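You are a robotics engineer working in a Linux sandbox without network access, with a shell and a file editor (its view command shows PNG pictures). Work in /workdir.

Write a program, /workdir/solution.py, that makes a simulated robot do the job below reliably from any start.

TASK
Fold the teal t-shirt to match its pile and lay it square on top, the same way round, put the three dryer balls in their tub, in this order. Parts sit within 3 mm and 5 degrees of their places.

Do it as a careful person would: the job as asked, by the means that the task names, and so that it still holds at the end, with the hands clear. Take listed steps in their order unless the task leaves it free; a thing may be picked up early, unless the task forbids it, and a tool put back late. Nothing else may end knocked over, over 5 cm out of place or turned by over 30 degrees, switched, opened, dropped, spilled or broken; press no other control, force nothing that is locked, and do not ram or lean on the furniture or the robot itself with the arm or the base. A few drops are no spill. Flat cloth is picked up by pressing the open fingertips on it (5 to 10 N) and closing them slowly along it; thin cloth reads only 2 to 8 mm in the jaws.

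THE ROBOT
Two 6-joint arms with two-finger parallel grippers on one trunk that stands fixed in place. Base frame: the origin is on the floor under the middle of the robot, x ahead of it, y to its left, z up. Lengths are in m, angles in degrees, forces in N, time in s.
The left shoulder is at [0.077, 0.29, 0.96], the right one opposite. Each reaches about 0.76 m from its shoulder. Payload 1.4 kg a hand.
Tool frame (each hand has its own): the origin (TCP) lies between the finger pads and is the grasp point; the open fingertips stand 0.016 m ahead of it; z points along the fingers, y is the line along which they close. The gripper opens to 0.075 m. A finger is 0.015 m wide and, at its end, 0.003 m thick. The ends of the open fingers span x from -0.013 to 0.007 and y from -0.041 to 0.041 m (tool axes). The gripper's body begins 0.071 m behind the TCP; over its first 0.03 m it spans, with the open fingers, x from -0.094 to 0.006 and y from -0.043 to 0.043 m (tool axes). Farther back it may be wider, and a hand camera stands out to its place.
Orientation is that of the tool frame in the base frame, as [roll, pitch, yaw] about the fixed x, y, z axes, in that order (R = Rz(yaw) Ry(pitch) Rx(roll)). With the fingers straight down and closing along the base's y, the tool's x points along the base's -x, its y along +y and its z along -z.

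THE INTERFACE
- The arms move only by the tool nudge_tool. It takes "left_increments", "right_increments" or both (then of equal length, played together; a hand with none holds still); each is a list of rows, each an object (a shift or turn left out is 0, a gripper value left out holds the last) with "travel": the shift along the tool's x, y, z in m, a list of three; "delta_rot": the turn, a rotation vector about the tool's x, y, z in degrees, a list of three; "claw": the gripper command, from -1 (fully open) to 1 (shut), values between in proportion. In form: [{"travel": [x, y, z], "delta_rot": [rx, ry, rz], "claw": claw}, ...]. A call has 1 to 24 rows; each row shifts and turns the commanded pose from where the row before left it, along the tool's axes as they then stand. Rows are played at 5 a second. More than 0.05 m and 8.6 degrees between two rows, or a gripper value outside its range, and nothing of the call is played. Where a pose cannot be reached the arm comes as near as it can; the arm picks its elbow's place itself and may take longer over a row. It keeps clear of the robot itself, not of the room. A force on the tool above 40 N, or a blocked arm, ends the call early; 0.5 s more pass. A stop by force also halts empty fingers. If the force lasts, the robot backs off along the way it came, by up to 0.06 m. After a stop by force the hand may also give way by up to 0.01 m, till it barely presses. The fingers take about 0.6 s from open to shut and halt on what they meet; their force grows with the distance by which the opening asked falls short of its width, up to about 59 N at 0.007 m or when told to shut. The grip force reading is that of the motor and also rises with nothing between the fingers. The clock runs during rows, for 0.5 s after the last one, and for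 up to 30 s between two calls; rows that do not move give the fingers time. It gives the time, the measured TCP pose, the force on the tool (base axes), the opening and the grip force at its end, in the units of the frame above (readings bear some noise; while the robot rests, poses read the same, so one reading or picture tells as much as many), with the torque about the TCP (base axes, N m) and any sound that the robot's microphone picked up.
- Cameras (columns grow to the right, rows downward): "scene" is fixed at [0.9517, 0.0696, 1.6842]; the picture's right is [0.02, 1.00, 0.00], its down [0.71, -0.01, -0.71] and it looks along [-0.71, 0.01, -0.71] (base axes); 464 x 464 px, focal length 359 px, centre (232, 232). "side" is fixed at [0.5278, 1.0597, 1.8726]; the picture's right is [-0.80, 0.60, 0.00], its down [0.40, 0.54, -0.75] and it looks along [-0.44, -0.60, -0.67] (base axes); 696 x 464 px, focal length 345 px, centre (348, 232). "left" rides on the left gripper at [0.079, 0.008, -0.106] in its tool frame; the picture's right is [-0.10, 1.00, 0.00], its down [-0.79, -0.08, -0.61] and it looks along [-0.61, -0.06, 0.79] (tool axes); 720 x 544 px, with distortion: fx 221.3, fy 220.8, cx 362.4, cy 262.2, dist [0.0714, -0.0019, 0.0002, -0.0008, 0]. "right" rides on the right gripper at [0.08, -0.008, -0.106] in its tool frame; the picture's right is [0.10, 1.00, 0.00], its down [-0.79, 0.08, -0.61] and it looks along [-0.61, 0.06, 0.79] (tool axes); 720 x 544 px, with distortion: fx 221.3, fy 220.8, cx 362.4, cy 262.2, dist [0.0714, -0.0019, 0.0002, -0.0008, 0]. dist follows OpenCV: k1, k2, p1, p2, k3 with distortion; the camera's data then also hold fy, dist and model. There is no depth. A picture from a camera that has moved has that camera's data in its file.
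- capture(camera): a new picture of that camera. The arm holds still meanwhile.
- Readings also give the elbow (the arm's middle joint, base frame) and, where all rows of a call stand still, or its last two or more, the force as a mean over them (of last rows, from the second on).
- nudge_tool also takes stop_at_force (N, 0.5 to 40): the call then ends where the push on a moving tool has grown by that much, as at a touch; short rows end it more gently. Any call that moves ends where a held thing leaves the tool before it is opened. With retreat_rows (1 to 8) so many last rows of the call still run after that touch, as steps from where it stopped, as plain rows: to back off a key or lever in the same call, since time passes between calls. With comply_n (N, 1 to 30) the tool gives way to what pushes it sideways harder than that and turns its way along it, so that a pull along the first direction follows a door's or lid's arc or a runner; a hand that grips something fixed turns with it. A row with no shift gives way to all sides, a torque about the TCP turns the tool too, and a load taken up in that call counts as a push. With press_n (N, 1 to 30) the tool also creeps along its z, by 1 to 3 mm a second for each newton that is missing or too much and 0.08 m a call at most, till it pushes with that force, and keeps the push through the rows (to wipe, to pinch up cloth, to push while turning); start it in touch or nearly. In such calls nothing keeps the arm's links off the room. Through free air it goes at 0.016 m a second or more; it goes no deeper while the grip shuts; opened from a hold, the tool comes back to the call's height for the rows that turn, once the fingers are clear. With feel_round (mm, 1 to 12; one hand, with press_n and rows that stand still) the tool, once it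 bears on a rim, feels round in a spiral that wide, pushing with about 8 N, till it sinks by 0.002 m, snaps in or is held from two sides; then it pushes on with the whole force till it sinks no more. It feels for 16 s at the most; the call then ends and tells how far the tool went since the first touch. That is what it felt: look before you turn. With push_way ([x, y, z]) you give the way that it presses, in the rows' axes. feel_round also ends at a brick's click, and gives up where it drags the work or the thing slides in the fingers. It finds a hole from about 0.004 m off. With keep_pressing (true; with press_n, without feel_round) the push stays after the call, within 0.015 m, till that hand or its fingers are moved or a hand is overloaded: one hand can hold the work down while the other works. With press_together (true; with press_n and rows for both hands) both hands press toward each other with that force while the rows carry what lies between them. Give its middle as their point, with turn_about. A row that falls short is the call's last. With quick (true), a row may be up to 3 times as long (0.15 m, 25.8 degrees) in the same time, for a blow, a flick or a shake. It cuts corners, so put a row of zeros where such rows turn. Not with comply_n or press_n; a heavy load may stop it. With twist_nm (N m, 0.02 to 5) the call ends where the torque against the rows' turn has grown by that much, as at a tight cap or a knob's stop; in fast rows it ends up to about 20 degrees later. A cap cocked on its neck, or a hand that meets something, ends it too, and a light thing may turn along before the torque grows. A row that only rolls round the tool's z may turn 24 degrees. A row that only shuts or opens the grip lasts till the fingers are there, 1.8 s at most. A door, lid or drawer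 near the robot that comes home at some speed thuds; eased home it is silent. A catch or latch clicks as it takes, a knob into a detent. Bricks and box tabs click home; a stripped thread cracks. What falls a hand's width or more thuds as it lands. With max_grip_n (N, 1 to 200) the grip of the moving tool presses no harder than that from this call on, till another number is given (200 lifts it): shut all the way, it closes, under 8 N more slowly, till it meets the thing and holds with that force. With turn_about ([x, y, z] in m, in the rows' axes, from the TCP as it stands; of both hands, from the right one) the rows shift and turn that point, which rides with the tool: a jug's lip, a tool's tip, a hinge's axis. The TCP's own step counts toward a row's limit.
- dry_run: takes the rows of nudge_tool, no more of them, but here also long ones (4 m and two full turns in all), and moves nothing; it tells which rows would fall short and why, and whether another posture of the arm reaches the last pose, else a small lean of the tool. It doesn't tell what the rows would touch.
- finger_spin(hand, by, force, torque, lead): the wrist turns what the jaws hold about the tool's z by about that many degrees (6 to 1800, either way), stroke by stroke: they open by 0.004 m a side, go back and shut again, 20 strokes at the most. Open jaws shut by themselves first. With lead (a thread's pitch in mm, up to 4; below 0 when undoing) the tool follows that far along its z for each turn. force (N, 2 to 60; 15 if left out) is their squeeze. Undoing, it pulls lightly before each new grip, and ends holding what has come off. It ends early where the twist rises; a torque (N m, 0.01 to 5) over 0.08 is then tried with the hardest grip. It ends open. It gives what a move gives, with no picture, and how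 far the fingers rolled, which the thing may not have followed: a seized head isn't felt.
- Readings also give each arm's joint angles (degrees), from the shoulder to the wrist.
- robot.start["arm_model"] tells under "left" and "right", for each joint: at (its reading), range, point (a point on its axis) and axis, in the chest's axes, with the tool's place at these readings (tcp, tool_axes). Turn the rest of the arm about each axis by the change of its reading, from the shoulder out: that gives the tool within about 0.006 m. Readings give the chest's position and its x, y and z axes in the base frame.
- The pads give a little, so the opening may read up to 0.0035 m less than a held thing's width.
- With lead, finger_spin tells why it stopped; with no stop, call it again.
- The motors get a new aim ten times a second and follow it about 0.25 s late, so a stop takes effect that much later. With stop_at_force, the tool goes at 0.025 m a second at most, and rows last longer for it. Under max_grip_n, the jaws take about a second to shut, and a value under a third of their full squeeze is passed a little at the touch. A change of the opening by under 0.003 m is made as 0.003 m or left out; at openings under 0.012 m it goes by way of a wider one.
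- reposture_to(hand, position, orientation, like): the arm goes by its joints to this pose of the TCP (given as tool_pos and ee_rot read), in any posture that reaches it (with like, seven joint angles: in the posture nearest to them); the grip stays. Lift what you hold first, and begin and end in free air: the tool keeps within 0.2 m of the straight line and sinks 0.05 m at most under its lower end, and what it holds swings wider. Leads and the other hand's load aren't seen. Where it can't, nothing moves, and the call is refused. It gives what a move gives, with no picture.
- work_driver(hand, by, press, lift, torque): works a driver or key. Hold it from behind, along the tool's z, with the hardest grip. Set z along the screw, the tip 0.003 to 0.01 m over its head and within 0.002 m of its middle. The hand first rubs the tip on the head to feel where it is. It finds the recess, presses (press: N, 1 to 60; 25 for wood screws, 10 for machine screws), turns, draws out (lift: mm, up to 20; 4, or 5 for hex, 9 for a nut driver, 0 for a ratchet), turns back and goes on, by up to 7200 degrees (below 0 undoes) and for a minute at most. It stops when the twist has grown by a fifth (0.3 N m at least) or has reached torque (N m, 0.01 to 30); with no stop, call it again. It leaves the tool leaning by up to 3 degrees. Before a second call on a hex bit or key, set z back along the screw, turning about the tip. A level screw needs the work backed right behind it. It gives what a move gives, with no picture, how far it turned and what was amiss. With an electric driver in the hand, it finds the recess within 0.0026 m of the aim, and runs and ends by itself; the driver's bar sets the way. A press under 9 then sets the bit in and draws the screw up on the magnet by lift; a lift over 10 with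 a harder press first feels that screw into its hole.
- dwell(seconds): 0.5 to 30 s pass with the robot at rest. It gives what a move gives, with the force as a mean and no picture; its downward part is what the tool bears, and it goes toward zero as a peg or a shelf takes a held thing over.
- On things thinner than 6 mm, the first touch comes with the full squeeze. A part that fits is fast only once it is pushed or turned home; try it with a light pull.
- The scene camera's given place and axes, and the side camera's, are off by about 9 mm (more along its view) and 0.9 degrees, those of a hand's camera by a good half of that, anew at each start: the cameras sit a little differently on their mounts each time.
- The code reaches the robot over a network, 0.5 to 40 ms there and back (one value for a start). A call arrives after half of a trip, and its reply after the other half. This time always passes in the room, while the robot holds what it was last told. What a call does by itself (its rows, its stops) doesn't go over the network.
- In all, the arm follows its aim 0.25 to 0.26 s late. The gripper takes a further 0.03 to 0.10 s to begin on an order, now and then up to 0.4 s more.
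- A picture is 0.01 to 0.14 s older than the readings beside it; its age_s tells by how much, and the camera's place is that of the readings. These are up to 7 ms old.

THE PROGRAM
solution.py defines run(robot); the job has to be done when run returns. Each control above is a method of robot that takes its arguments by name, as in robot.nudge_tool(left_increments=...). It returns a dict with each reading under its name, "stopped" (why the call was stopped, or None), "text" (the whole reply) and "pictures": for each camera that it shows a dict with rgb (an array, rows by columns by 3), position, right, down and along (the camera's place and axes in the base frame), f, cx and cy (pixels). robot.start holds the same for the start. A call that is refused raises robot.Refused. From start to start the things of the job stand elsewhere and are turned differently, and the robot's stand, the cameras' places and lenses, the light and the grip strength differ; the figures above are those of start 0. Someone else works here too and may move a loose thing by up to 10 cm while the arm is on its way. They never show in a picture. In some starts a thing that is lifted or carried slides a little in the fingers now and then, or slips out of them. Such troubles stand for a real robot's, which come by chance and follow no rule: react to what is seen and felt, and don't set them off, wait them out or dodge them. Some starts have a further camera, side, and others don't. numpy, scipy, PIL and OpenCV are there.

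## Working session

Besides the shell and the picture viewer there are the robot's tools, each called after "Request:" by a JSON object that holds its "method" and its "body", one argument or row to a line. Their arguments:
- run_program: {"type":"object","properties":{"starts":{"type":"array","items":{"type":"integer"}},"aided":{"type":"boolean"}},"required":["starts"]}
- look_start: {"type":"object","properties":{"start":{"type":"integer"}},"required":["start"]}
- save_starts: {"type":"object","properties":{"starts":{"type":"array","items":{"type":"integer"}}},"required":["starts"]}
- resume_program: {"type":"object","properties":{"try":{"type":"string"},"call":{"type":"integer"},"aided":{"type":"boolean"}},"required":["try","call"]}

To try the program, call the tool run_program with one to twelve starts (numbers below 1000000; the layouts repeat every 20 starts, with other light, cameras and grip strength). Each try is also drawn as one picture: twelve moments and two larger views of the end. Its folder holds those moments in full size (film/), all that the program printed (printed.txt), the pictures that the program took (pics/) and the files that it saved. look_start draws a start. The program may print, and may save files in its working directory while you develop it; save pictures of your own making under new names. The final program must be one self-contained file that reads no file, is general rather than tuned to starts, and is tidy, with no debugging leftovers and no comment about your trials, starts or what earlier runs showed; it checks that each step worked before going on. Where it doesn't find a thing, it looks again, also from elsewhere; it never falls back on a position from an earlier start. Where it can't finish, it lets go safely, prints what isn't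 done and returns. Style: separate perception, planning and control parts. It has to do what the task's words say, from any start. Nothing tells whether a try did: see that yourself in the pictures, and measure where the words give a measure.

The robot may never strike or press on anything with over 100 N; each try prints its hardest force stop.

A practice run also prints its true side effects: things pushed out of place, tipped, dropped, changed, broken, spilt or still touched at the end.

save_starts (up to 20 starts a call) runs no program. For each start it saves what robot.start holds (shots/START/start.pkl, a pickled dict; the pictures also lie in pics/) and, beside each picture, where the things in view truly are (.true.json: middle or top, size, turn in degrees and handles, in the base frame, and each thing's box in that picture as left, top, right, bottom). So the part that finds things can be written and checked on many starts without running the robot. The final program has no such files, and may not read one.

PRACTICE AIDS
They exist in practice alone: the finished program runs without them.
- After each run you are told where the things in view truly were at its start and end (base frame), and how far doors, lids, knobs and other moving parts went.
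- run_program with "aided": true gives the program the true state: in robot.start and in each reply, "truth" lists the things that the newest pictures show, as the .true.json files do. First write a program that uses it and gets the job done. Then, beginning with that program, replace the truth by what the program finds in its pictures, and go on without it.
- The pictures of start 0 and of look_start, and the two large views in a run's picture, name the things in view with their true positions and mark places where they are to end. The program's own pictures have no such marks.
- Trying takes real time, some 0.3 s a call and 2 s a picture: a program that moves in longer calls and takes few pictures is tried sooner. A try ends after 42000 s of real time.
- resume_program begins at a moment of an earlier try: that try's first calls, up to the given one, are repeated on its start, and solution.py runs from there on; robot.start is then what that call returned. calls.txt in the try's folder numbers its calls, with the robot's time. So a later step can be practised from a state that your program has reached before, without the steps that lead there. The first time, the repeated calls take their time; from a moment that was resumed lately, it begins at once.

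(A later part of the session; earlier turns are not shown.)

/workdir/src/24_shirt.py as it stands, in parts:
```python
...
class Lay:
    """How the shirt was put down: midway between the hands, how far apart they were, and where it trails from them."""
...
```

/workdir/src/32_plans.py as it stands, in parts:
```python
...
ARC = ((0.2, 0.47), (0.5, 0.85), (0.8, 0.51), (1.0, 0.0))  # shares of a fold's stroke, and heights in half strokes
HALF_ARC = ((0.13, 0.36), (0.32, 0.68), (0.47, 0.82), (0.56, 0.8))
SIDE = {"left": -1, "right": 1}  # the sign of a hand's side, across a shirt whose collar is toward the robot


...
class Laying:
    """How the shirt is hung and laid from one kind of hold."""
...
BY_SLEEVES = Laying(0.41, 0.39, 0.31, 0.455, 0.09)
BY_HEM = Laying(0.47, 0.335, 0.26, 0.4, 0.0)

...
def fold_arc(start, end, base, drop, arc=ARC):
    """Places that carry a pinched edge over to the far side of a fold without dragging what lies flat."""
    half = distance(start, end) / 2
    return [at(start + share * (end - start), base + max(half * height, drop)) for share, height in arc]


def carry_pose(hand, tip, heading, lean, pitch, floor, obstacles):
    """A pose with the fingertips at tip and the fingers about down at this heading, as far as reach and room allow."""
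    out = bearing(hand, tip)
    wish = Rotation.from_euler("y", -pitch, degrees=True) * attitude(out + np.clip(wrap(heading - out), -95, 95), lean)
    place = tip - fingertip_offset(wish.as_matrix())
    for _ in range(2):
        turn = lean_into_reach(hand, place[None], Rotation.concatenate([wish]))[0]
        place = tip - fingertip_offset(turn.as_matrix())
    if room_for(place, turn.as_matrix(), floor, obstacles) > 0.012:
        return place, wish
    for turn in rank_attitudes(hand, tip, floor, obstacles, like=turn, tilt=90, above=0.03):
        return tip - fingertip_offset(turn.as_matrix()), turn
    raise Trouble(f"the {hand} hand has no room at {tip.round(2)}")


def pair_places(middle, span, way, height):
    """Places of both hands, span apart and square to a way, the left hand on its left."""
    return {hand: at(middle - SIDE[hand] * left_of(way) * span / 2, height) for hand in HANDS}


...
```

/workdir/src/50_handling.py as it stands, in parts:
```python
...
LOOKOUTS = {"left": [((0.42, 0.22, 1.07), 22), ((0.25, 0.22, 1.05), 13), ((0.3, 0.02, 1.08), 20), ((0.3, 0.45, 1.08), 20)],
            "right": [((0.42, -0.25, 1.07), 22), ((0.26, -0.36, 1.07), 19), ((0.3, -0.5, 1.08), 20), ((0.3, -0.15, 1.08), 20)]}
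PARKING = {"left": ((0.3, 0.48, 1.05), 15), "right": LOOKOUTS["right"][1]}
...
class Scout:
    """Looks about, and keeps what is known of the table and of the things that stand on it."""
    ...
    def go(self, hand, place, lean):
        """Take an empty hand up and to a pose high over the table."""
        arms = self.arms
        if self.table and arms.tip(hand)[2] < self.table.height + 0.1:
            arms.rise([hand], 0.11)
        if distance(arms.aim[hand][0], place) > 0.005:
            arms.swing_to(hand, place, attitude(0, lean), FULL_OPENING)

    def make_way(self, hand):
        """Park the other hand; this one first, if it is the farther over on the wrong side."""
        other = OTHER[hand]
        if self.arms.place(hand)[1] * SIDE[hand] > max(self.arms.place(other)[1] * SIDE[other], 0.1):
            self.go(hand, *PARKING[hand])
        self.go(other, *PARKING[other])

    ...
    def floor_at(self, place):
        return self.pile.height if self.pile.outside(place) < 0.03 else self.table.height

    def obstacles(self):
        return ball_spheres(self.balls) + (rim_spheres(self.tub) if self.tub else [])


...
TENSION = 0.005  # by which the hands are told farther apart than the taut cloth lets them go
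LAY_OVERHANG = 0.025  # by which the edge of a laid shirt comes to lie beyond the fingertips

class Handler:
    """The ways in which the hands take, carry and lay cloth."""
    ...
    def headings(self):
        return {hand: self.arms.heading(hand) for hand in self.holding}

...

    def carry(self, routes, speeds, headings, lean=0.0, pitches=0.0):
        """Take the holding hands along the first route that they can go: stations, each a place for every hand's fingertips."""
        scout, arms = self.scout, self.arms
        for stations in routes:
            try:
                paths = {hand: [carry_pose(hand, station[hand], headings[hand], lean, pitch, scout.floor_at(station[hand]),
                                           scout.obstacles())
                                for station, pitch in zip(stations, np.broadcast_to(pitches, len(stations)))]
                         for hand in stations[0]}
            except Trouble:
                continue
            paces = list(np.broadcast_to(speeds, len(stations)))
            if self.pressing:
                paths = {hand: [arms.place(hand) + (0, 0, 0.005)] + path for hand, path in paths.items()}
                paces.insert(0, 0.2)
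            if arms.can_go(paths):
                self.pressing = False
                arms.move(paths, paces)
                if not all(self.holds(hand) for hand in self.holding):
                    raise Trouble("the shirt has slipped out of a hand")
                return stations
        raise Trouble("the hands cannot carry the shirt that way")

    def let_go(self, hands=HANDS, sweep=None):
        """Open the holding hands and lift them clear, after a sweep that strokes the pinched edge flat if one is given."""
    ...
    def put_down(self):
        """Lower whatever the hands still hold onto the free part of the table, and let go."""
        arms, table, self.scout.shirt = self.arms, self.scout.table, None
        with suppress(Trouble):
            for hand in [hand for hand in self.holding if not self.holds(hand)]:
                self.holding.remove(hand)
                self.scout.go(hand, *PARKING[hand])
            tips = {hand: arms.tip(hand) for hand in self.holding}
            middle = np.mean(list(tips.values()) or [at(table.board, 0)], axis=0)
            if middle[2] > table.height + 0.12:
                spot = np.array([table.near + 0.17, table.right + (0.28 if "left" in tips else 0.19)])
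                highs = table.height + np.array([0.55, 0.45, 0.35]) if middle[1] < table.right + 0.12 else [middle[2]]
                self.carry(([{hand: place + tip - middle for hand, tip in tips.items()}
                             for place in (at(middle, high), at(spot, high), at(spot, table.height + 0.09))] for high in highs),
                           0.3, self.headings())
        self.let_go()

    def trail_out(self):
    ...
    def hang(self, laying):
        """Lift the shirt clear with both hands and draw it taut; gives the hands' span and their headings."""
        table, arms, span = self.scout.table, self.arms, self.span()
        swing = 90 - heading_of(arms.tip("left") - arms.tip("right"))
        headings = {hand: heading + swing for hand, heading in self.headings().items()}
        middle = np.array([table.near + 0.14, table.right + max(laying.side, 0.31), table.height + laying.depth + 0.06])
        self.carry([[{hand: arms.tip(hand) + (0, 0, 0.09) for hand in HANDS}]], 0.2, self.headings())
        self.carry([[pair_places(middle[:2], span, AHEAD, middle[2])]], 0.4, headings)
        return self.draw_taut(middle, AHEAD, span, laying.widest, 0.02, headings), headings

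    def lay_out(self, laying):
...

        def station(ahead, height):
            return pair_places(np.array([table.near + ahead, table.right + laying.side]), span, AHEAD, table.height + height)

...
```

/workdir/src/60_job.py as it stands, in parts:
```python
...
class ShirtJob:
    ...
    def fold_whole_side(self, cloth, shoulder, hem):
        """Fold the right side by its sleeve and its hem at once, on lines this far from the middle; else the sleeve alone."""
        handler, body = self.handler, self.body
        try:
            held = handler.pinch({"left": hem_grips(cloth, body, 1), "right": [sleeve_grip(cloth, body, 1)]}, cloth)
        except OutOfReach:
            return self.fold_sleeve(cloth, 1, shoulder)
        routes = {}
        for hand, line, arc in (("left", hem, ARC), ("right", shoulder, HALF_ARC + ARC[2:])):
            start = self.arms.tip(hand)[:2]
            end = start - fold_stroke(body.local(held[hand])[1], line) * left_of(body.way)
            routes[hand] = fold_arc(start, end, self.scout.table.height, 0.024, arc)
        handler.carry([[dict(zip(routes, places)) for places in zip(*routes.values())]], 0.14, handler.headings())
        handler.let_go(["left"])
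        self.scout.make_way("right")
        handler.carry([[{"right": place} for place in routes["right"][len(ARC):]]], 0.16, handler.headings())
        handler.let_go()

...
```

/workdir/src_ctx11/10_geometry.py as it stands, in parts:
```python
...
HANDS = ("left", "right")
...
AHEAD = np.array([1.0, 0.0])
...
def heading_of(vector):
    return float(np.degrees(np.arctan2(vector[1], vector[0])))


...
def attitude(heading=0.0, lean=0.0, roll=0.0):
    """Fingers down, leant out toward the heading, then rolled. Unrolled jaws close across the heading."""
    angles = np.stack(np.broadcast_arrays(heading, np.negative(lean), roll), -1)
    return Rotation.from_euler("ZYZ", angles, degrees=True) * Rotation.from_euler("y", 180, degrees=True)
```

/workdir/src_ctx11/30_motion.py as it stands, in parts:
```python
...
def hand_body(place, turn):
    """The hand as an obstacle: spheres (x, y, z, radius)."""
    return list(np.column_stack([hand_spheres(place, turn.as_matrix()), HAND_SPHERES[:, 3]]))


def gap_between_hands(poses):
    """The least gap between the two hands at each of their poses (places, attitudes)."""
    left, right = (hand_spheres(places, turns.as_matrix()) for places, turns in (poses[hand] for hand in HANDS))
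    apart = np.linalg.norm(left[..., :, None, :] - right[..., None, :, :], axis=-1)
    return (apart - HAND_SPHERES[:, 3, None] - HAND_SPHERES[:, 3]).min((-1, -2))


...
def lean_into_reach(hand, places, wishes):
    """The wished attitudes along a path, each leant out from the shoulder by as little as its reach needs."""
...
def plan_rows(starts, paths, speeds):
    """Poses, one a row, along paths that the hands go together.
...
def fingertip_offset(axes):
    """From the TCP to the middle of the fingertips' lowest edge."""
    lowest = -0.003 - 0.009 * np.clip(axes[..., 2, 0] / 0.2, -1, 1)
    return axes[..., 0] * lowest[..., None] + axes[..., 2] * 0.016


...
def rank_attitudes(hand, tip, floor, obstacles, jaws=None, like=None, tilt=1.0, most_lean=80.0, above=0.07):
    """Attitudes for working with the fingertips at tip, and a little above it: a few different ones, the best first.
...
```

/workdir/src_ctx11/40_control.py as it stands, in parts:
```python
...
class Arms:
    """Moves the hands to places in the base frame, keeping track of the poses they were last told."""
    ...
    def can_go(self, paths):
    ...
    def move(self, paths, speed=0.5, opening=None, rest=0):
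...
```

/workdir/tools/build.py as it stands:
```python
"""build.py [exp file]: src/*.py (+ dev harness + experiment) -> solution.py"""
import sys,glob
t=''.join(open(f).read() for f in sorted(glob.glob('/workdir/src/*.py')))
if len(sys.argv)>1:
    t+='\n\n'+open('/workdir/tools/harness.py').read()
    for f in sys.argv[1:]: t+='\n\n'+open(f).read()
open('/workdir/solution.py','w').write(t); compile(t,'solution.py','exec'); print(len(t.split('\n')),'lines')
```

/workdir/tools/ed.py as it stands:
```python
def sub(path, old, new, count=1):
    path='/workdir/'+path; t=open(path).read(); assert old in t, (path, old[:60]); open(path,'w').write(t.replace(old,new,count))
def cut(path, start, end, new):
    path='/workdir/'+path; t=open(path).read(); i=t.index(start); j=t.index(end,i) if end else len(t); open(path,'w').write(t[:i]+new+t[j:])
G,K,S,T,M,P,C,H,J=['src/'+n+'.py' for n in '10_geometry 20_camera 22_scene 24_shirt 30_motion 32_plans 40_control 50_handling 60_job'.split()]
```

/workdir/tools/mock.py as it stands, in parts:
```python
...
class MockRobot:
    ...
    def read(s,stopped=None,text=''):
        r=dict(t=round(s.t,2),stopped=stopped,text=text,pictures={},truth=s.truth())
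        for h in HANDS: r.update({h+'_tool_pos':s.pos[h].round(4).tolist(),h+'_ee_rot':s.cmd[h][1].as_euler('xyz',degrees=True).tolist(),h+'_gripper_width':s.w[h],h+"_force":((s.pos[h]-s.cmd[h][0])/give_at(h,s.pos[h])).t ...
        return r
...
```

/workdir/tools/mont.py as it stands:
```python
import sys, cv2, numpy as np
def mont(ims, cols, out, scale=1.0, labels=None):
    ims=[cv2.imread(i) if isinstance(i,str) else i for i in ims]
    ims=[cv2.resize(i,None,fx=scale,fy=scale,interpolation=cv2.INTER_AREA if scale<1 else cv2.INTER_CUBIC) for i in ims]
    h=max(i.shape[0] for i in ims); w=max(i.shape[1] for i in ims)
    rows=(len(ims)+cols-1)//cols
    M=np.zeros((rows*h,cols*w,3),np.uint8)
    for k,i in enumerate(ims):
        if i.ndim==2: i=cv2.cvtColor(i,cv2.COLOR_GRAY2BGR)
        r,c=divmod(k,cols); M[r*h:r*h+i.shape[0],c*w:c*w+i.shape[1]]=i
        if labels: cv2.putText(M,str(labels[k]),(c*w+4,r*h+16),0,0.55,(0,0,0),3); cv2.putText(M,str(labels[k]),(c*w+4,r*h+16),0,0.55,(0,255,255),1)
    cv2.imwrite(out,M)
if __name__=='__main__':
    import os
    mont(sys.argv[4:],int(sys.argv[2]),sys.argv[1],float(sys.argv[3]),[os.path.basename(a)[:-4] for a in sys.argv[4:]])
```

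```bash
cd /workdir && cat src/30_motion.py && cat tools/mockrun.py | head -120
```

```text
# ======================================================================================
# Planning: what the arms can reach, and the rows that take them there
# ======================================================================================

SHOULDER = {"left": np.array([0.06, 0.3, 0.96]), "right": np.array([0.06, -0.3, 0.96])}
UPPER_ARM, FOREARM, WRIST_LINK = 0.264, 0.252, 0.074
WRIST_IN_TOOL = np.array([-0.0434, 0.0, -0.1666])
CHEST_FRONT, CHEST_TOP = 0.125, 0.97
ROW_TIME = 0.2
# Spheres (x, y, z, radius in the tool frame) that enclose the camera, the gripper's body and the wrist.
HAND_SPHERES = np.array([[0.079, 0, -0.110, 0.026], [-0.066, 0.02, -0.092, 0.030], [-0.066, -0.02, -0.092, 0.030],
                         [-0.020, 0.02, -0.092, 0.030], [-0.020, -0.02, -0.092, 0.030],
                         [-0.043, 0, -0.160, 0.042], [-0.043, 0, -0.230, 0.042]])


def bearing(hand, place):
    place = np.asarray(place)
    return np.degrees(np.arctan2(place[..., 1] - SHOULDER[hand][1], place[..., 0] - SHOULDER[hand][0]))


def reach_margin(hand, places, axes):
    """Room, in about degrees, that the joints have left at these tool poses; below 0 out of reach."""
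    wrist = places + axes @ WRIST_IN_TOOL - SHOULDER[hand]
    radius = np.hypot(wrist[..., 0], wrist[..., 1])
    out = np.stack([wrist[..., 0] / radius, wrist[..., 1] / radius, np.zeros_like(radius)], -1)
    side = np.cross([0, 0, 1.0], out)
    fingers = axes[..., 2]
    swing = np.arcsin(np.clip((fingers * side).sum(-1), -1, 1))
    pitch = np.arctan2((fingers * out).sum(-1), fingers[..., 2]) % (2 * np.pi)
    forward = radius - 0.02 - WRIST_LINK * np.sin(pitch)
    upward = wrist[..., 2] - WRIST_LINK * np.cos(pitch)
    span = np.hypot(forward, upward)
    elbow = np.arccos(np.clip((span ** 2 - UPPER_ARM ** 2 - FOREARM ** 2) / (2 * UPPER_ARM * FOREARM), -1, 1))
    shoulder = np.arctan2(forward, upward) - np.arctan2(FOREARM * np.sin(elbow), UPPER_ARM + FOREARM * np.cos(elbow))
    link = out * np.sin(pitch)[..., None] + np.array([0, 0, 1.0]) * np.cos(pitch)[..., None]
    unrolled = np.cross(side, link)
    roll = np.arctan2((axes[..., 0] * np.cross(fingers, unrolled)).sum(-1), (axes[..., 0] * unrolled).sum(-1))
    joints = np.degrees([1.53 - abs(pitch - shoulder - elbow - 0.24), 1.53 - abs(swing), 2.05 - abs(roll),
                         shoulder + 1.5, 2.05 - shoulder, 2.75 - elbow])
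    return np.minimum(joints.min(0) - 1.0, (UPPER_ARM + FOREARM - 0.006 - span) * 500)


def hand_spheres(places, axes):
    """Centres of the hand's spheres, shaped (..., sphere, 3)."""
    return np.asarray(places)[..., None, :] + np.swapaxes(axes @ HAND_SPHERES[:, :3].T, -1, -2)


def hand_body(place, turn):
    """The hand as an obstacle: spheres (x, y, z, radius)."""
    return list(np.column_stack([hand_spheres(place, turn.as_matrix()), HAND_SPHERES[:, 3]]))


def gap_between_hands(poses):
    """The least gap between the two hands at each of their poses (places, attitudes)."""
    left, right = (hand_spheres(places, turns.as_matrix()) for places, turns in (poses[hand] for hand in HANDS))
    apart = np.linalg.norm(left[..., :, None, :] - right[..., None, :, :], axis=-1)
    return (apart - HAND_SPHERES[:, 3, None] - HAND_SPHERES[:, 3]).min((-1, -2))


def room_for(places, axes, floor, obstacles):
    """The least gap between the hand's body and the floor, the robot's chest or the obstacles (spheres)."""
    centres, radii = hand_spheres(places, axes), HAND_SPHERES[:, 3]
    gaps = [centres[..., 2] - floor + 0.005, np.maximum(centres[..., 0] - CHEST_FRONT, centres[..., 2] - CHEST_TOP)]
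    gaps += [np.linalg.norm(centres - sphere[:3], axis=-1) - sphere[3] for sphere in obstacles]
    return (np.min(gaps, axis=0) - radii).min(-1)


def lean_into_reach(hand, places, wishes):
    """The wished attitudes along a path, each leant out from the shoulder by as little as its reach needs."""
    leans = np.arange(0.0, 131.0, 2.0)
    pivots = -np.stack([-np.sin(np.radians(bearing(hand, places))), np.cos(np.radians(bearing(hand, places))),
                        np.zeros(len(places))], -1)
    turns = Rotation.from_rotvec((pivots[:, None] * leans[:, None]).reshape(-1, 3), degrees=True).as_matrix()
    axes = turns.reshape(len(places), -1, 3, 3) @ wishes.as_matrix()[:, None]
    reachable = reach_margin(hand, places[:, None], axes) > 1.0
    if not reachable.any(1).all():
        raise Trouble(f"the {hand} hand cannot reach {places[~reachable.any(1)][0].round(2)}")
    return Rotation.from_rotvec(pivots * leans[reachable.argmax(1), None], degrees=True) * wishes


def plan_rows(starts, paths, speeds):
    """Poses, one a row, along paths that the hands go together.

    starts: hand -> (place, attitude, wished attitude); paths: hand -> [(place, wished attitude)];
    speeds: m/s for each leg."""
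    shares = np.linspace(0, 1, 13)[1:]
    quick = max(speeds) > 0.24
    steps = np.repeat(speeds, len(shares)) * ROW_TIME
    tracks, durations = {}, np.full(len(steps), 1e-4)
    for hand, path in paths.items():
        place, turn, wish = starts[hand]
        corners = np.array([place] + [point for point, _ in path])
        stations = (np.arange(len(path))[:, None] + shares).ravel()
        places = np.column_stack([np.interp(stations, range(len(corners)), column) for column in corners.T])
        wishes = Slerp(range(len(corners)), Rotation.concatenate([wish] + [w for _, w in path]))(stations)
        turns = Rotation.concatenate([turn, lean_into_reach(hand, places, wishes)])
        places = np.vstack([place, places])
        turned = np.degrees((turns[:-1].inv() * turns[1:]).magnitude())
        durations = np.max([durations, np.linalg.norm(np.diff(places, axis=0), axis=1) / steps,
                            turned / (20.0 if quick else 8.2)], axis=0)
        tracks[hand] = places, turns
    legs = durations.reshape(len(speeds), -1)
    clock = np.r_[0, np.cumsum(legs * (np.ceil(legs.sum(1) - 0.02).clip(1) / legs.sum(1))[:, None])]
    ticks = np.minimum(np.arange(1, round(clock[-1]) + 1), clock[-1])
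    return {hand: (np.column_stack([np.interp(ticks, clock, column) for column in places.T]), Slerp(clock, turns)(ticks))
            for hand, (places, turns) in tracks.items()}, quick


def rows_through(start, places, turns):
    """The steps, in the tool's own axes, from the pose start through these poses."""
    before = Rotation.concatenate([start[1], turns])[:-1].inv()
    travels = before.apply(np.diff(np.vstack([start[0], places]), axis=0))
    return [{"travel": travel.tolist(), "delta_rot": turn.tolist()}
            for travel, turn in zip(travels, (before * turns).as_rotvec(degrees=True))]


def fingertip_offset(axes):
    """From the TCP to the middle of the fingertips' lowest edge."""
    lowest = -0.003 - 0.009 * np.clip(axes[..., 2, 0] / 0.2, -1, 1)
    return axes[..., 0] * lowest[..., None] + axes[..., 2] * 0.016


ATTITUDES = attitude(*[grid.ravel() for grid in np.meshgrid(
    np.arange(-180, 180, 7.5), np.r_[0:46:3, 50:81:6], np.arange(-180, 180, 30.0))])


def rank_attitudes(hand, tip, floor, obstacles, jaws=None, like=None, tilt=1.0, most_lean=80.0, above=0.07):
    """Attitudes for working with the fingertips at tip, and a little above it: a few different ones, the best first.

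    The hand stays clear of the floor and of the obstacles (spheres). Its jaws close about along the heading jaws
    and stand no more than tilt degrees off level; like is an attitude to stay near."""
    turns = ATTITUDES[np.abs(ATTITUDES.as_matrix()[:, 2, 1]) < np.sin(np.radians(tilt)) + 1e-6]
    axes = turns.as_matrix()
    places = tip - fingertip_offset(axes)
    margin = np.minimum(reach_margin(hand, places - [0, 0, 0.012], axes), reach_margin(hand, places + [0, 0, above], axes))
    clearance = room_for(places, axes, floor, obstacles)
    lean, slant = np.degrees(np.arccos(np.clip(-axes[:, 2, 2], -1, 1))), np.degrees(np.arcsin(np.abs(axes[:, 2, 1]).clip(0, 1)))
    roll = wrap(np.degrees(np.arctan2(-axes[:, 1, 0], -axes[:, 0, 0])) - bearing(hand, tip))
    cost = (slant / 25) ** 2 + (roll / 110) ** 4 + 3 / (1 + margin.clip(0)) + 3 * (1 - clearance / 0.035).clip(0) ** 2
    cost += (lean / 25) ** 2 if like is None else (np.degrees((turns * like.inv()).magnitude()) / 15) ** 2
    if jaws is not None:
        cost += (wrap(np.degrees(np.arctan2(axes[:, 1, 1], axes[:, 0, 1])) - jaws, 180) / 25) ** 2
    cost[(margin < 1.5) | (clearance < 0.012) | (lean > most_lean + 0.5)] = np.inf
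    ranked = []
    while np.isfinite(cost.min()) and len(ranked) < 8:
        ranked.append(turns[cost.argmin()])
        cost[np.degrees((turns * ranked[-1].inv()).magnitude()) < 12] = np.inf
    return ranked
"mockrun.py exp|final N [N..]: run on the mock, film in view/m<N>.png"
import sys,os
exec(open('/workdir/tools/offline.py').read()); exec(open('/workdir/tools/mock.py').read()); exec(open('/workdir/tools/harness.py').read())
find_tilt=lambda v,g,d:Rotation.identity()
for _f in sys.argv[1].split(','):
    if _f!='final': exec(compile(open(f'/workdir/exp/{_f}.py').read(),_f,'exec'))
if os.environ.get('STATE','heap')!='heap':
    _ou=ShirtJob.open_up; ShirtJob.open_up=lambda s:s.measure if s.starts==1 else None
if os.environ.get('STATE')=='packet': ShirtJob.open_up=lambda s:s.stack if s.starts==1 else None; BallJob.run=lambda s:0
if os.environ.get('STATE')=='hem':
    def open_up(s):
        s.lay=Lay(np.array([0.66,0.245]),0.39,-AHEAD); return s.spread_out if s.starts==1 else None
    ShirtJob.open_up=open_up
_draw=Handler.draw
def draw(s,place,way,length): _draw(s,place,way,length); r.cloth.x[:,:2]+=way*length*0.9
Handler.draw=draw
for n in map(int,sys.argv[2:]):
    d=f'/tmp/mock/m_start{n}'; os.makedirs(d,exist_ok=True); os.chdir(d); t=time.time()
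    r=MockRobot(n,os.environ.get('STATE','heap'),[float(x) for x in os.environ.get('SLIPS','').split()])
    moves=[]; _m=Arms.move
    def rec(s,paths,*a,**k): moves.append(({h:[(np.array(q[0]).tolist(),q[1].as_quat().tolist()) if isinstance(q,tuple) else q.tolist() for q in p] for h,p in paths.items()},a,k,sys._getframe(2).f_code.co_name)); return _m(s,paths,*a,**k)
    Arms.move=rec; run(r); Arms.move=_m; r.snap('end'); pickle.dump(moves,open('moves.pkl','wb'))
    print(n,'real %.0f sim %.0f awake %.0f'%(time.time()-t,r.t,r.awake),r.warn)
    if os.path.exists('notes.txt'): os.system("grep -A14 -E 'Traceback' notes.txt; grep PRINT notes.txt")
    mont([f for f,_ in r.film],6,f'/workdir/view/m{n}.png',0.45,[l for _,l in r.film])
```

```bash
cd /workdir && cat > /tmp/t1.py <<'E'
exec(open('/workdir/tools/offline.py').read())
for y in (0.355,0.375,0.395,0.41,0.43):
    row=[]
    for x in (0.185,0.195,0.205,0.22,0.25):
        for z in (1.25,1.17):
            try:
                p,t=carry_pose('left',np.array([x,y,z]),45,0,0,0.74,[]); tt=lean_into_reach('left',p[None],Rotation.concatenate([t]))[0]
                row.append('%3d'%np.degrees(np.arccos(-tt.apply([0,0,1])[2])))
            except Trouble as e: row.append('  -')
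    print(y,row)
for y in (0.17,0.19,0.21):
    P={}; bodies=[]
    for h,tip,arc,stroke in (('left',np.array([0.6,y-0.16,0.74]),ARC,0.11),('right',np.array([0.33,y-0.29,0.74]),HALF_ARC+ARC[2:],0.36)):
        t=rank_attitudes(h,tip,0.74,bodies,90.0,None,most_lean=39)[0]
        p=tip-fingertip_offset(t.as_matrix()); bodies=hand_body(p,t); hd=heading_of(t.apply([0,1,0]))-90
        P[h]=[(p+(0,0,0.15),t),(p-(0,0,0.02),t)]+[carry_pose(h,q,hd,0,0,0.74,[]) for q in fold_arc(tip[:2],tip[:2]+(0,stroke),0.74,0.024,arc)]
    poses,_=plan_rows({h:(*P[h][1],P[h][1][1]) for h in P},{h:P[h][2:6] for h in P},[0.14]*4)
    print(y,gap_between_hands(poses).round(3))
    print(poses['left'][0].round(3)[[0,-1]],poses['right'][0].round(3)[[0,-1]])
E
python /tmp/t1.py; python - <<'E'
import glob
print(open('/workdir/runs/017_start0/calls.txt').read()[-1500:])
E
```

```text
0.355 ['  -', '  -', '  -', ' 52', '  -', ' 50', ' 64', ' 46', ' 58', ' 42']
0.375 ['  -', ' 50', '  -', ' 48', ' 64', ' 48', ' 60', ' 46', ' 58', ' 42']
0.395 [' 64', ' 48', ' 61', ' 45', ' 60', ' 45', ' 59', ' 44', ' 55', ' 42']
0.41 [' 61', ' 46', ' 60', ' 45', ' 59', ' 44', ' 57', ' 44', ' 56', ' 39']
0.43 [' 60', ' 44', ' 59', ' 44', ' 58', ' 44', ' 57', ' 41', ' 55', ' 40']
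0.17 [0.098 0.1   0.102 0.106 0.104 0.102 0.1   0.101 0.105 0.103 0.097 0.101 0.099]
[[0.596 0.016 0.747]
 [0.6   0.121 0.781]] [[ 0.327 -0.109  0.756]
 [ 0.327  0.082  0.9  ]]
0.19 [0.098 0.099 0.102 0.104 0.101 0.1   0.099 0.098 0.105 0.108 0.102 0.104 0.109]
[[0.597 0.036 0.748]
 [0.6   0.141 0.781]] [[ 0.327 -0.089  0.756]
 [ 0.328  0.101  0.9  ]]
0.21 [0.084 0.087 0.09  0.094 0.092 0.091 0.091 0.091 0.098 0.106 0.112 0.112 0.12 ]
[[0.597 0.056 0.747]
 [0.6   0.161 0.781]] [[ 0.327 -0.069  0.755]
 [ 0.329  0.12   0.9  ]]
1 1.5 s nudge_tool
2 2.6 s nudge_tool
3 2.9 s dry_run
4 3.0 s dry_run
5 3.0 s dry_run
6 3.3 s dry_run
7 3.4 s dry_run
8 3.4 s dry_run
9 3.7 s dry_run
10 3.8 s dry_run
11 3.8 s dry_run
12 4.1 s dry_run
13 4.1 s dry_run
14 4.2 s dry_run
15 4.5 s dry_run
16 4.5 s dry_run
17 4.6 s dry_run
18 4.9 s dry_run
19 4.9 s dry_run
20 5.0 s dry_run
21 5.0 s dry_run
22 5.1 s dry_run
23 5.1 s dry_run
24 5.2 s dry_run
25 5.2 s dry_run
26 5.3 s dry_run
27 5.3 s dry_run
28 5.4 s dry_run
29 5.4 s dry_run
```

```bash
cd /workdir && cat > exp/p3.py <<'E'
def run(robot):
    arms=Arms(robot); out=[]
    arms.move({h:[(LOOKOUTS[h][1][0],attitude(0,LOOKOUTS[h][1][1]))] for h in HANDS},0.7)
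    arms.move({'left':[((0.5,0.15,0.95),attitude(0,20))],'right':[((0.3,-0.1,0.95),attitude(0,5))]},0.7)
    last=[None]; dr=robot.dry_run
    class R:
        Refused=robot.Refused
        def dry_run(s,**k):
            r=dr(**k); last[0]=r['text']; return r
    arms.robot=R()
    for y,hx,lean in ((0.19,0.6,0),(0.21,0.6,0),(0.21,0.56,0),(0.21,0.6,1),(0.21,0.6,2),(0.19,0.6,1),(0.19,0.6,2)):
        try:
            P={}; bodies=[]; L=[]
            for h,tip,arc,stroke in (('left',np.array([hx,y-0.16,0.74]),ARC,0.11),('right',np.array([0.33,y-0.29,0.74]),HALF_ARC+ARC[2:],0.36)):
                t=rank_attitudes(h,tip,0.74,bodies,90.0,None,most_lean=39)[0]
                p=tip-fingertip_offset(t.as_matrix()); bodies=hand_body(p,t); hd=heading_of(t.apply([0,1,0]))-90
                A=fold_arc(tip[:2],tip[:2]+(0,stroke),0.74,0.024,arc)
                if h=='right' and lean:
                    W=[(Rotation.from_euler('x',a*lean,degrees=True)*attitude(hd,0)) for a in (4,9,14,18,10,0)]
                    Q=[(q-fingertip_offset(w.as_matrix()),w) for q,w in zip(A,W)]
                else: Q=[carry_pose(h,q,hd,0,0,0.74,[]) for q in A]
                P[h]=[(p+(0,0,0.15),t),(p-(0,0,0.02),t)]+Q
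            res=[]
            for k in (4,5,6):
                last[0]=None; ok=arms.can_go({h:P[h][:k] for h in HANDS}); res.append(int(ok))
                if not ok: res.append(last[0] and last[0][:330]); break
            out.append((y,hx,lean,res))
        except Exception as e: out.append((y,str(e)))
    for o in out: print(o)
E
python tools/build.py exp/p3.py
```

```text
1990 lines
```

Request:
{"method": "run_program", "body": {
  "starts": [0],
  "aided": true
}}

```text
start 0: the program ran to its end; ended at 4 s after 20 calls; force stops 0; side effects: none; picture: runs/018_start0/film.png
truly, at the start (base frame, m): teal t-shirt middle [0.421, 0.2, 0.775], its own corners (two of the hem, then the upper outer ends) [[0.502, 0.195, 0.742], [0.426, 0.177, 0.741], [0.404, 0.298, 0.741], [0.482, 0.127, 0.743]], the middle of its top edge [0.33, 0.253, 0.741], 17% lying open; dryer ball middle [0.55, -0.11, 0.773], turned -90.0 degrees; dryer ball middle [0.535, -0.19, 0.773], turned -50.0 degrees; dryer ball middle [0.47, -0.13, 0.773], turned -10.0 degrees; folded teal t-shirt middle [0.414, -0.381, 0.771], turned -84.0 degrees; folded teal t-shirt middle [0.428, -0.383, 0.75], turned -86.0 degrees
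truly, at the end (base frame, m): teal t-shirt middle [0.421, 0.2, 0.775], its own corners (two of the hem, then the upper outer ends) [[0.502, 0.195, 0.742], [0.426, 0.177, 0.741], [0.404, 0.298, 0.741], [0.482, 0.127, 0.743]], the middle of its top edge [0.33, 0.253, 0.741], 17% lying open; dryer ball middle [0.55, -0.11, 0.773], turned -90.0 degrees; dryer ball middle [0.535, -0.19, 0.773], turned -50.0 degrees; dryer ball middle [0.47, -0.13, 0.773], turned -10.0 degrees; folded teal t-shirt middle [0.414, -0.381, 0.771], turned -84.0 degrees; dryer ball board middle [0.59, -0.15, 0.744], turned -90.0 degrees; folded teal t-shirt middle [0.428, -0.383, 0.75], turned -86.0 degrees; ball tub middle [0.675, -0.15, 0.769], turned -90.0 degrees
(0.19, 0.6, 0, [1, 0, 'right hand would fall short: row 11 (row 11: the arm would meet the other arm; short by 0.016 m and 0.0 degrees; no clear posture reaches the last pose from here; it does with the tool turned by [11.0, 11.0, 0.0] degrees about the base axes)'])
(0.21, 0.6, 0, [1, 0, 'right hand would fall short: row 12 (row 12: the arm would meet the other arm; short by 0.016 m and 1.0 degrees; no clear posture reaches the last pose from here; it does with the tool turned by [11.0, 11.0, 1.0] degrees about the base axes)'])
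(0.21, 0.56, 0, [1, 0, 'right hand would fall short: row 12 (row 12: the arm would meet the other arm; short by 0.025 m and 2.0 degrees; no clear posture reaches the last pose from here; it does with the tool turned by [11.0, 11.0, 1.0] degrees about the base axes)'])
(0.21, 0.6, 1, [1, 1, 1])
(0.21, 0.6, 2, [1, 1, 1])
(0.19, 0.6, 1, [1, 1, 1])
(0.19, 0.6, 2, [1, 1, 1])
```

```bash
cd /workdir && grep -n "pitch" src/3[2]*.py src/5*.py src/6*.py; cat > /tmp/e.py <<'E'
exec(open('/workdir/tools/ed.py').read())
sub(P,'''def carry_pose(hand, tip, heading, lean, pitch, floor, obstacles):
    """A pose with the fingertips at tip and the fingers about down at this heading, as far as reach and room allow."""''',
'''def carry_pose(hand, tip, heading, lean, sway, floor, obstacles):
    """A pose with the fingertips at tip and the fingers about down at this heading, as far as reach and room allow.

    The hand leans back from its fingers by lean, and to the robot's right by sway."""''')
sub(P,'Rotation.from_euler("y", -pitch, degrees=True)','Rotation.from_euler("x", sway, degrees=True)')
sub(P,'''HALF_ARC = ((0.13, 0.36), (0.32, 0.68), (0.47, 0.82), (0.56, 0.8))
''','''HALF_ARC = ((0.13, 0.36), (0.32, 0.68), (0.47, 0.82), (0.56, 0.8))
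HALF_ARC_SWAYS = (6.0, 14.0, 22.0, 27.0)  # that keep the right hand clear of the left arm along it
''')
sub(H,'def carry(self, routes, speeds, headings, lean=0.0, pitches=0.0):','def carry(self, routes, speeds, headings, lean=0.0, right_sways=0.0):')
sub(H,'''headings[hand], lean, pitch, scout.floor_at(station[hand]),
                                           scout.obstacles())
                                for station, pitch in zip(stations, np.broadcast_to(pitches, len(stations)))]''','''headings[hand], lean, sway * (hand == "right"),
                                           scout.floor_at(station[hand]), scout.obstacles())
                                for station, sway in zip(stations, np.broadcast_to(right_sways, len(stations)))]''')
cut(H,'''        def station(ahead, height):
            return pair_places(np.array([table.near + ahead, table.right + laying.side])''','''        self.let_go()
        return Lay(''','''        def station(ahead, side, height):
            return pair_places(np.array([table.near + ahead, table.right + side]), span, AHEAD, table.height + height)

        starts = (-0.035, -0.025, -0.015, 0.0, 0.03)
        first = self.carry(([station(start, max(laying.side, HANGING_SIDE), depth + 0.04)] for start in starts), 0.15, headings)[0]
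        start = first["left"][0] - table.near
        last = self.carry(([station(start + laying.slide, side, depth - 0.04), station(end - 0.04, side, 0.07), station(end, side, 0.02)]
                           for side in laying.side + np.array([0, 0.012, 0.025, 0.05]) for end in laying.end - np.array([0, 0.015, 0.03])),
                          (0.2, 0.24, 0.12), headings)[-1]
''')
sub(H,'table.right + max(laying.side, 0.31)','table.right + max(laying.side, HANGING_SIDE)')
sub(H,'''LAY_OVERHANG = 0.025''','''HANGING_SIDE = 0.31  # left of the board, where both hands reach high
LAY_OVERHANG = 0.025''')
sub(P,'BY_HEM = Laying(0.47, 0.335, 0.26, 0.4, 0.0)','BY_HEM = Laying(0.47, 0.335, 0.27, 0.4, 0.0)')
sub(J,'''        handler.carry([[dict(zip(routes, places)) for places in zip(*routes.values())]], 0.14, handler.headings())
        handler.let_go(["left"])
        self.scout.make_way("right")
        handler.carry([[{"right": place} for place in routes["right"][len(ARC):]]], 0.16, handler.headings())
''','''        headings = handler.headings()
        handler.carry([[dict(zip(routes, places)) for places in zip(*routes.values())]], 0.14, headings, right_sways=HALF_ARC_SWAYS)
        handler.let_go(["left"])
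        self.scout.go("left", *PARKING["left"])
        handler.carry([[{"right": place} for place in routes["right"][len(ARC):]]], 0.16, headings)
''')
E
python /tmp/e.py; sed -n '/def lay_out/,$p' src/50_handling.py
cat > exp/p3.py <<'E'
def run(robot):
    arms=Arms(robot); scout=Scout(robot,arms); hd=Handler(arms,scout)
    scout.table=type('T',(),dict(height=0.74,near=0.22,right=-0.07,left=0.6))(); scout.floor_at=lambda p:0.74; hd.holds=lambda h:True
    arms.move({h:[(LOOKOUTS[h][1][0],attitude(0,LOOKOUTS[h][1][1]))] for h in HANDS},0.7)
    y=0.21
    try:
        arms.move({'left':[((0.5,0.15,0.97),attitude(0,20))],'right':[((0.3,-0.1,0.97),attitude(0,5))]},0.7)
        routes={}; P={}
        for h,tip,arc,stroke in (('left',np.array([0.58,y-0.16,0.8]),ARC,0.13),('right',np.array([0.33,y-0.29,0.8]),HALF_ARC+ARC[2:],0.38)):
            t=rank_attitudes(h,tip-(0,0,0.06),0.74,[],90.0,None,most_lean=39)[0]
            P[h]=[(tip-fingertip_offset(t.as_matrix()),t)]; routes[h]=fold_arc(tip[:2],tip[:2]+(0,stroke),0.8,0.024,arc)
        arms.move(P,0.4); hd.holding={'left','right'}; H=hd.headings()
        hd.carry([[dict(zip(routes,p)) for p in zip(*routes.values())]],0.2,H,right_sways=HALF_ARC_SWAYS); print('carried')
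        hd.let_go(['left']); print(arms.tip('left').round(2)); scout.go('left',*PARKING['left']); print(arms.tip('left').round(2))
        hd.carry([[{'right':p} for p in routes['right'][4:]]],0.2,H); hd.let_go(); print('ok')
        arms.move({h:[carry_pose(h,np.array([0.36,0.24-SIDE[h]*0.16,1.27]),-45*SIDE[h],0,0,0.74,[])] for h in HANDS},0.6)
        for span in (0.3,0.33):
            print(span,[[int(ok) for ok in [try_(arms,span,side,x) for side in (0.27,0.282,0.295,0.32)]] for x in (0.185,0.195)])
    except Exception as e: print('failed',repr(e))
def try_(arms,span,side,x):
    try: return arms.can_go({h:[carry_pose(h,np.array([a,s-0.07-SIDE[h]*span/2,z]),-45*SIDE[h],0,0,0.74,[]) for a,s,z in ((x,0.31,1.25),(x,side,1.17),(0.58,side,0.81),(0.62,side,0.76))] for h in HANDS})
    except Trouble: return -1
E
python tools/build.py exp/p3.py
```

```text
src/32_plans.py:178:def carry_pose(hand, tip, heading, lean, pitch, floor, obstacles):
src/32_plans.py:181:    wish = Rotation.from_euler("y", -pitch, degrees=True) * attitude(out + np.clip(wrap(heading - out), -95, 95), lean)
src/50_handling.py:245:    def carry(self, routes, speeds, headings, lean=0.0, pitches=0.0):
src/50_handling.py:250:                paths = {hand: [carry_pose(hand, station[hand], headings[hand], lean, pitch, scout.floor_at(station[hand]),
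src/50_handling.py:252:                                for station, pitch in zip(stations, np.broadcast_to(pitches, len(stations)))]
    def lay_out(self, laying):
        """Hang the shirt from both hands, then lay it on the table by drawing it away from the robot."""
        (span, headings), table, depth = self.hang(laying), self.scout.table, laying.depth

        def station(ahead, side, height):
            return pair_places(np.array([table.near + ahead, table.right + side]), span, AHEAD, table.height + height)

        starts = (-0.035, -0.025, -0.015, 0.0, 0.03)
        first = self.carry(([station(start, max(laying.side, HANGING_SIDE), depth + 0.04)] for start in starts), 0.15, headings)[0]
        start = first["left"][0] - table.near
        last = self.carry(([station(start + laying.slide, side, depth - 0.04), station(end - 0.04, side, 0.07), station(end, side, 0.02)]
                           for side in laying.side + np.array([0, 0.012, 0.025, 0.05]) for end in laying.end - np.array([0, 0.015, 0.03])),
                          (0.2, 0.24, 0.12), headings)[-1]
        self.let_go()
        return Lay((last["left"] + last["right"])[:2] / 2 + LAY_OVERHANG * AHEAD, span, -AHEAD)
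1989 lines
```

Request:
{"method": "run_program", "body": {
  "starts": [0],
  "aided": true
}}

```text
start 0: the program ran to its end; ended at 17 s after 25 calls; force stops 0; side effects: none; picture: runs/019_start0/film.png
truly, at the start (base frame, m): teal t-shirt middle [0.421, 0.2, 0.775], its own corners (two of the hem, then the upper outer ends) [[0.502, 0.195, 0.742], [0.426, 0.177, 0.741], [0.404, 0.298, 0.741], [0.482, 0.127, 0.743]], the middle of its top edge [0.33, 0.253, 0.741], 17% lying open; dryer ball middle [0.55, -0.11, 0.773], turned -90.0 degrees; dryer ball middle [0.535, -0.19, 0.773], turned -50.0 degrees; dryer ball middle [0.47, -0.13, 0.773], turned -10.0 degrees; folded teal t-shirt middle [0.414, -0.381, 0.771], turned -84.0 degrees; folded teal t-shirt middle [0.428, -0.383, 0.75], turned -86.0 degrees
truly, at the end (base frame, m): teal t-shirt middle [0.421, 0.203, 0.773], its own corners (two of the hem, then the upper outer ends) [[0.502, 0.195, 0.742], [0.426, 0.177, 0.741], [0.405, 0.298, 0.741], [0.482, 0.127, 0.743]], the middle of its top edge [0.33, 0.253, 0.741], 17% lying open; dryer ball middle [0.55, -0.11, 0.773], turned -90.0 degrees; dryer ball middle [0.535, -0.19, 0.773], turned -50.0 degrees; dryer ball middle [0.47, -0.13, 0.773], turned -10.0 degrees
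carried
[0.59 0.18 0.95]
[0.3  0.48 1.03]
ok
0.3 [[-1, -1, -1, -1], [-1, 1, 1, 1]]
0.33 [[1, 1, 1, 1], [1, 1, 1, 1]]
```

```bash
cd /workdir && sed -i 's/^HANGING_SIDE = 0.31 /HANGING_SIDE = 0.325 /' src/50_handling.py && sed -i 's/BY_HEM = Laying(0.47, 0.335, 0.27, 0.4, 0.0)/BY_HEM = Laying(0.47, 0.335, 0.27, 0.4, 0.012)/; s/slide: float  # how far they move on while its low end comes down; with none, that end dips below the table.s edge/slide: float  # how far they move on while its low end comes down; if but little, that end dips below the table'"'"'s edge/' src/32_plans.py && grep -n "slide" src/32_plans.py && (STATE=hem OMP_NUM_THREADS=1 timeout 550 python tools/mockrun.py v5,c2 80 > /tmp/m1.txt 2>&1 & STATE=flat OMP_NUM_THREADS=1 timeout 550 python tools/mockrun.py v5,c2 82 > /tmp/m2.txt 2>&1; wait); cat /tmp/m1.txt /tmp/m2.txt; grep -E "==|--|PRINT" /tmp/mock/m_start80/notes.txt | cut -c1-150; python tools/build.py exp/v5.py exp/c2.py
```

```text
88:    slide: float  # how far they move on while its low end comes down; if but little, that end dips below the table's edge
163:    """About how the fingertips slide outward when a stretched arm presses at this place."""
52 t=40 PRINT starting over: the shirt would come to lie front up
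125 t=94 PRINT Done: the shirt lies on its pile and the balls are in their tub.
min 0
80 real 11 sim 94 awake 13 []
216 t=175 PRINT Done: the shirt lies on its pile and the balls are in their tub.
min 0
82 real 21 sim 175 awake 47 []
15 t=10 == open_up min 0 ([[268, 421, 742], [272, 65, 742], [628, -20, 742], [622, 512, 742], [733, 247, 742]], 0.75)
15 t=10 == spread_out min 0 ([[268, 421, 742], [272, 65, 742], [628, -20, 742], [622, 512, 742], [733, 247, 742]], 0.75)
45 t=36 == measure min 0 ([[606, 358, 742], [632, 30, 742], [257, 10, 742], [235, 381, 742], [287, 207, 767]], 0.75)
52 t=40 == spread_out min 0 ([[606, 358, 742], [632, 30, 742], [257, 10, 742], [235, 381, 742], [287, 207, 767]], 0.75)
52 t=40 PRINT starting over: the shirt would come to lie front up
52 t=40 == open_up min 0 ([[606, 358, 742], [632, 30, 742], [257, 10, 742], [235, 381, 742], [287, 207, 767]], 0.75)
52 t=40 == balls [{'name': 'teal t-shirt', 'own_corners': [[0.606, 0.358, 0.742], [0.632, 0.03, 0.742], [0.257, 0.01, 0.742], [0.235, 0.381, 0.742]], 
125 t=94 PRINT Done: the shirt lies on its pile and the balls are in their tub.
2037 lines
```

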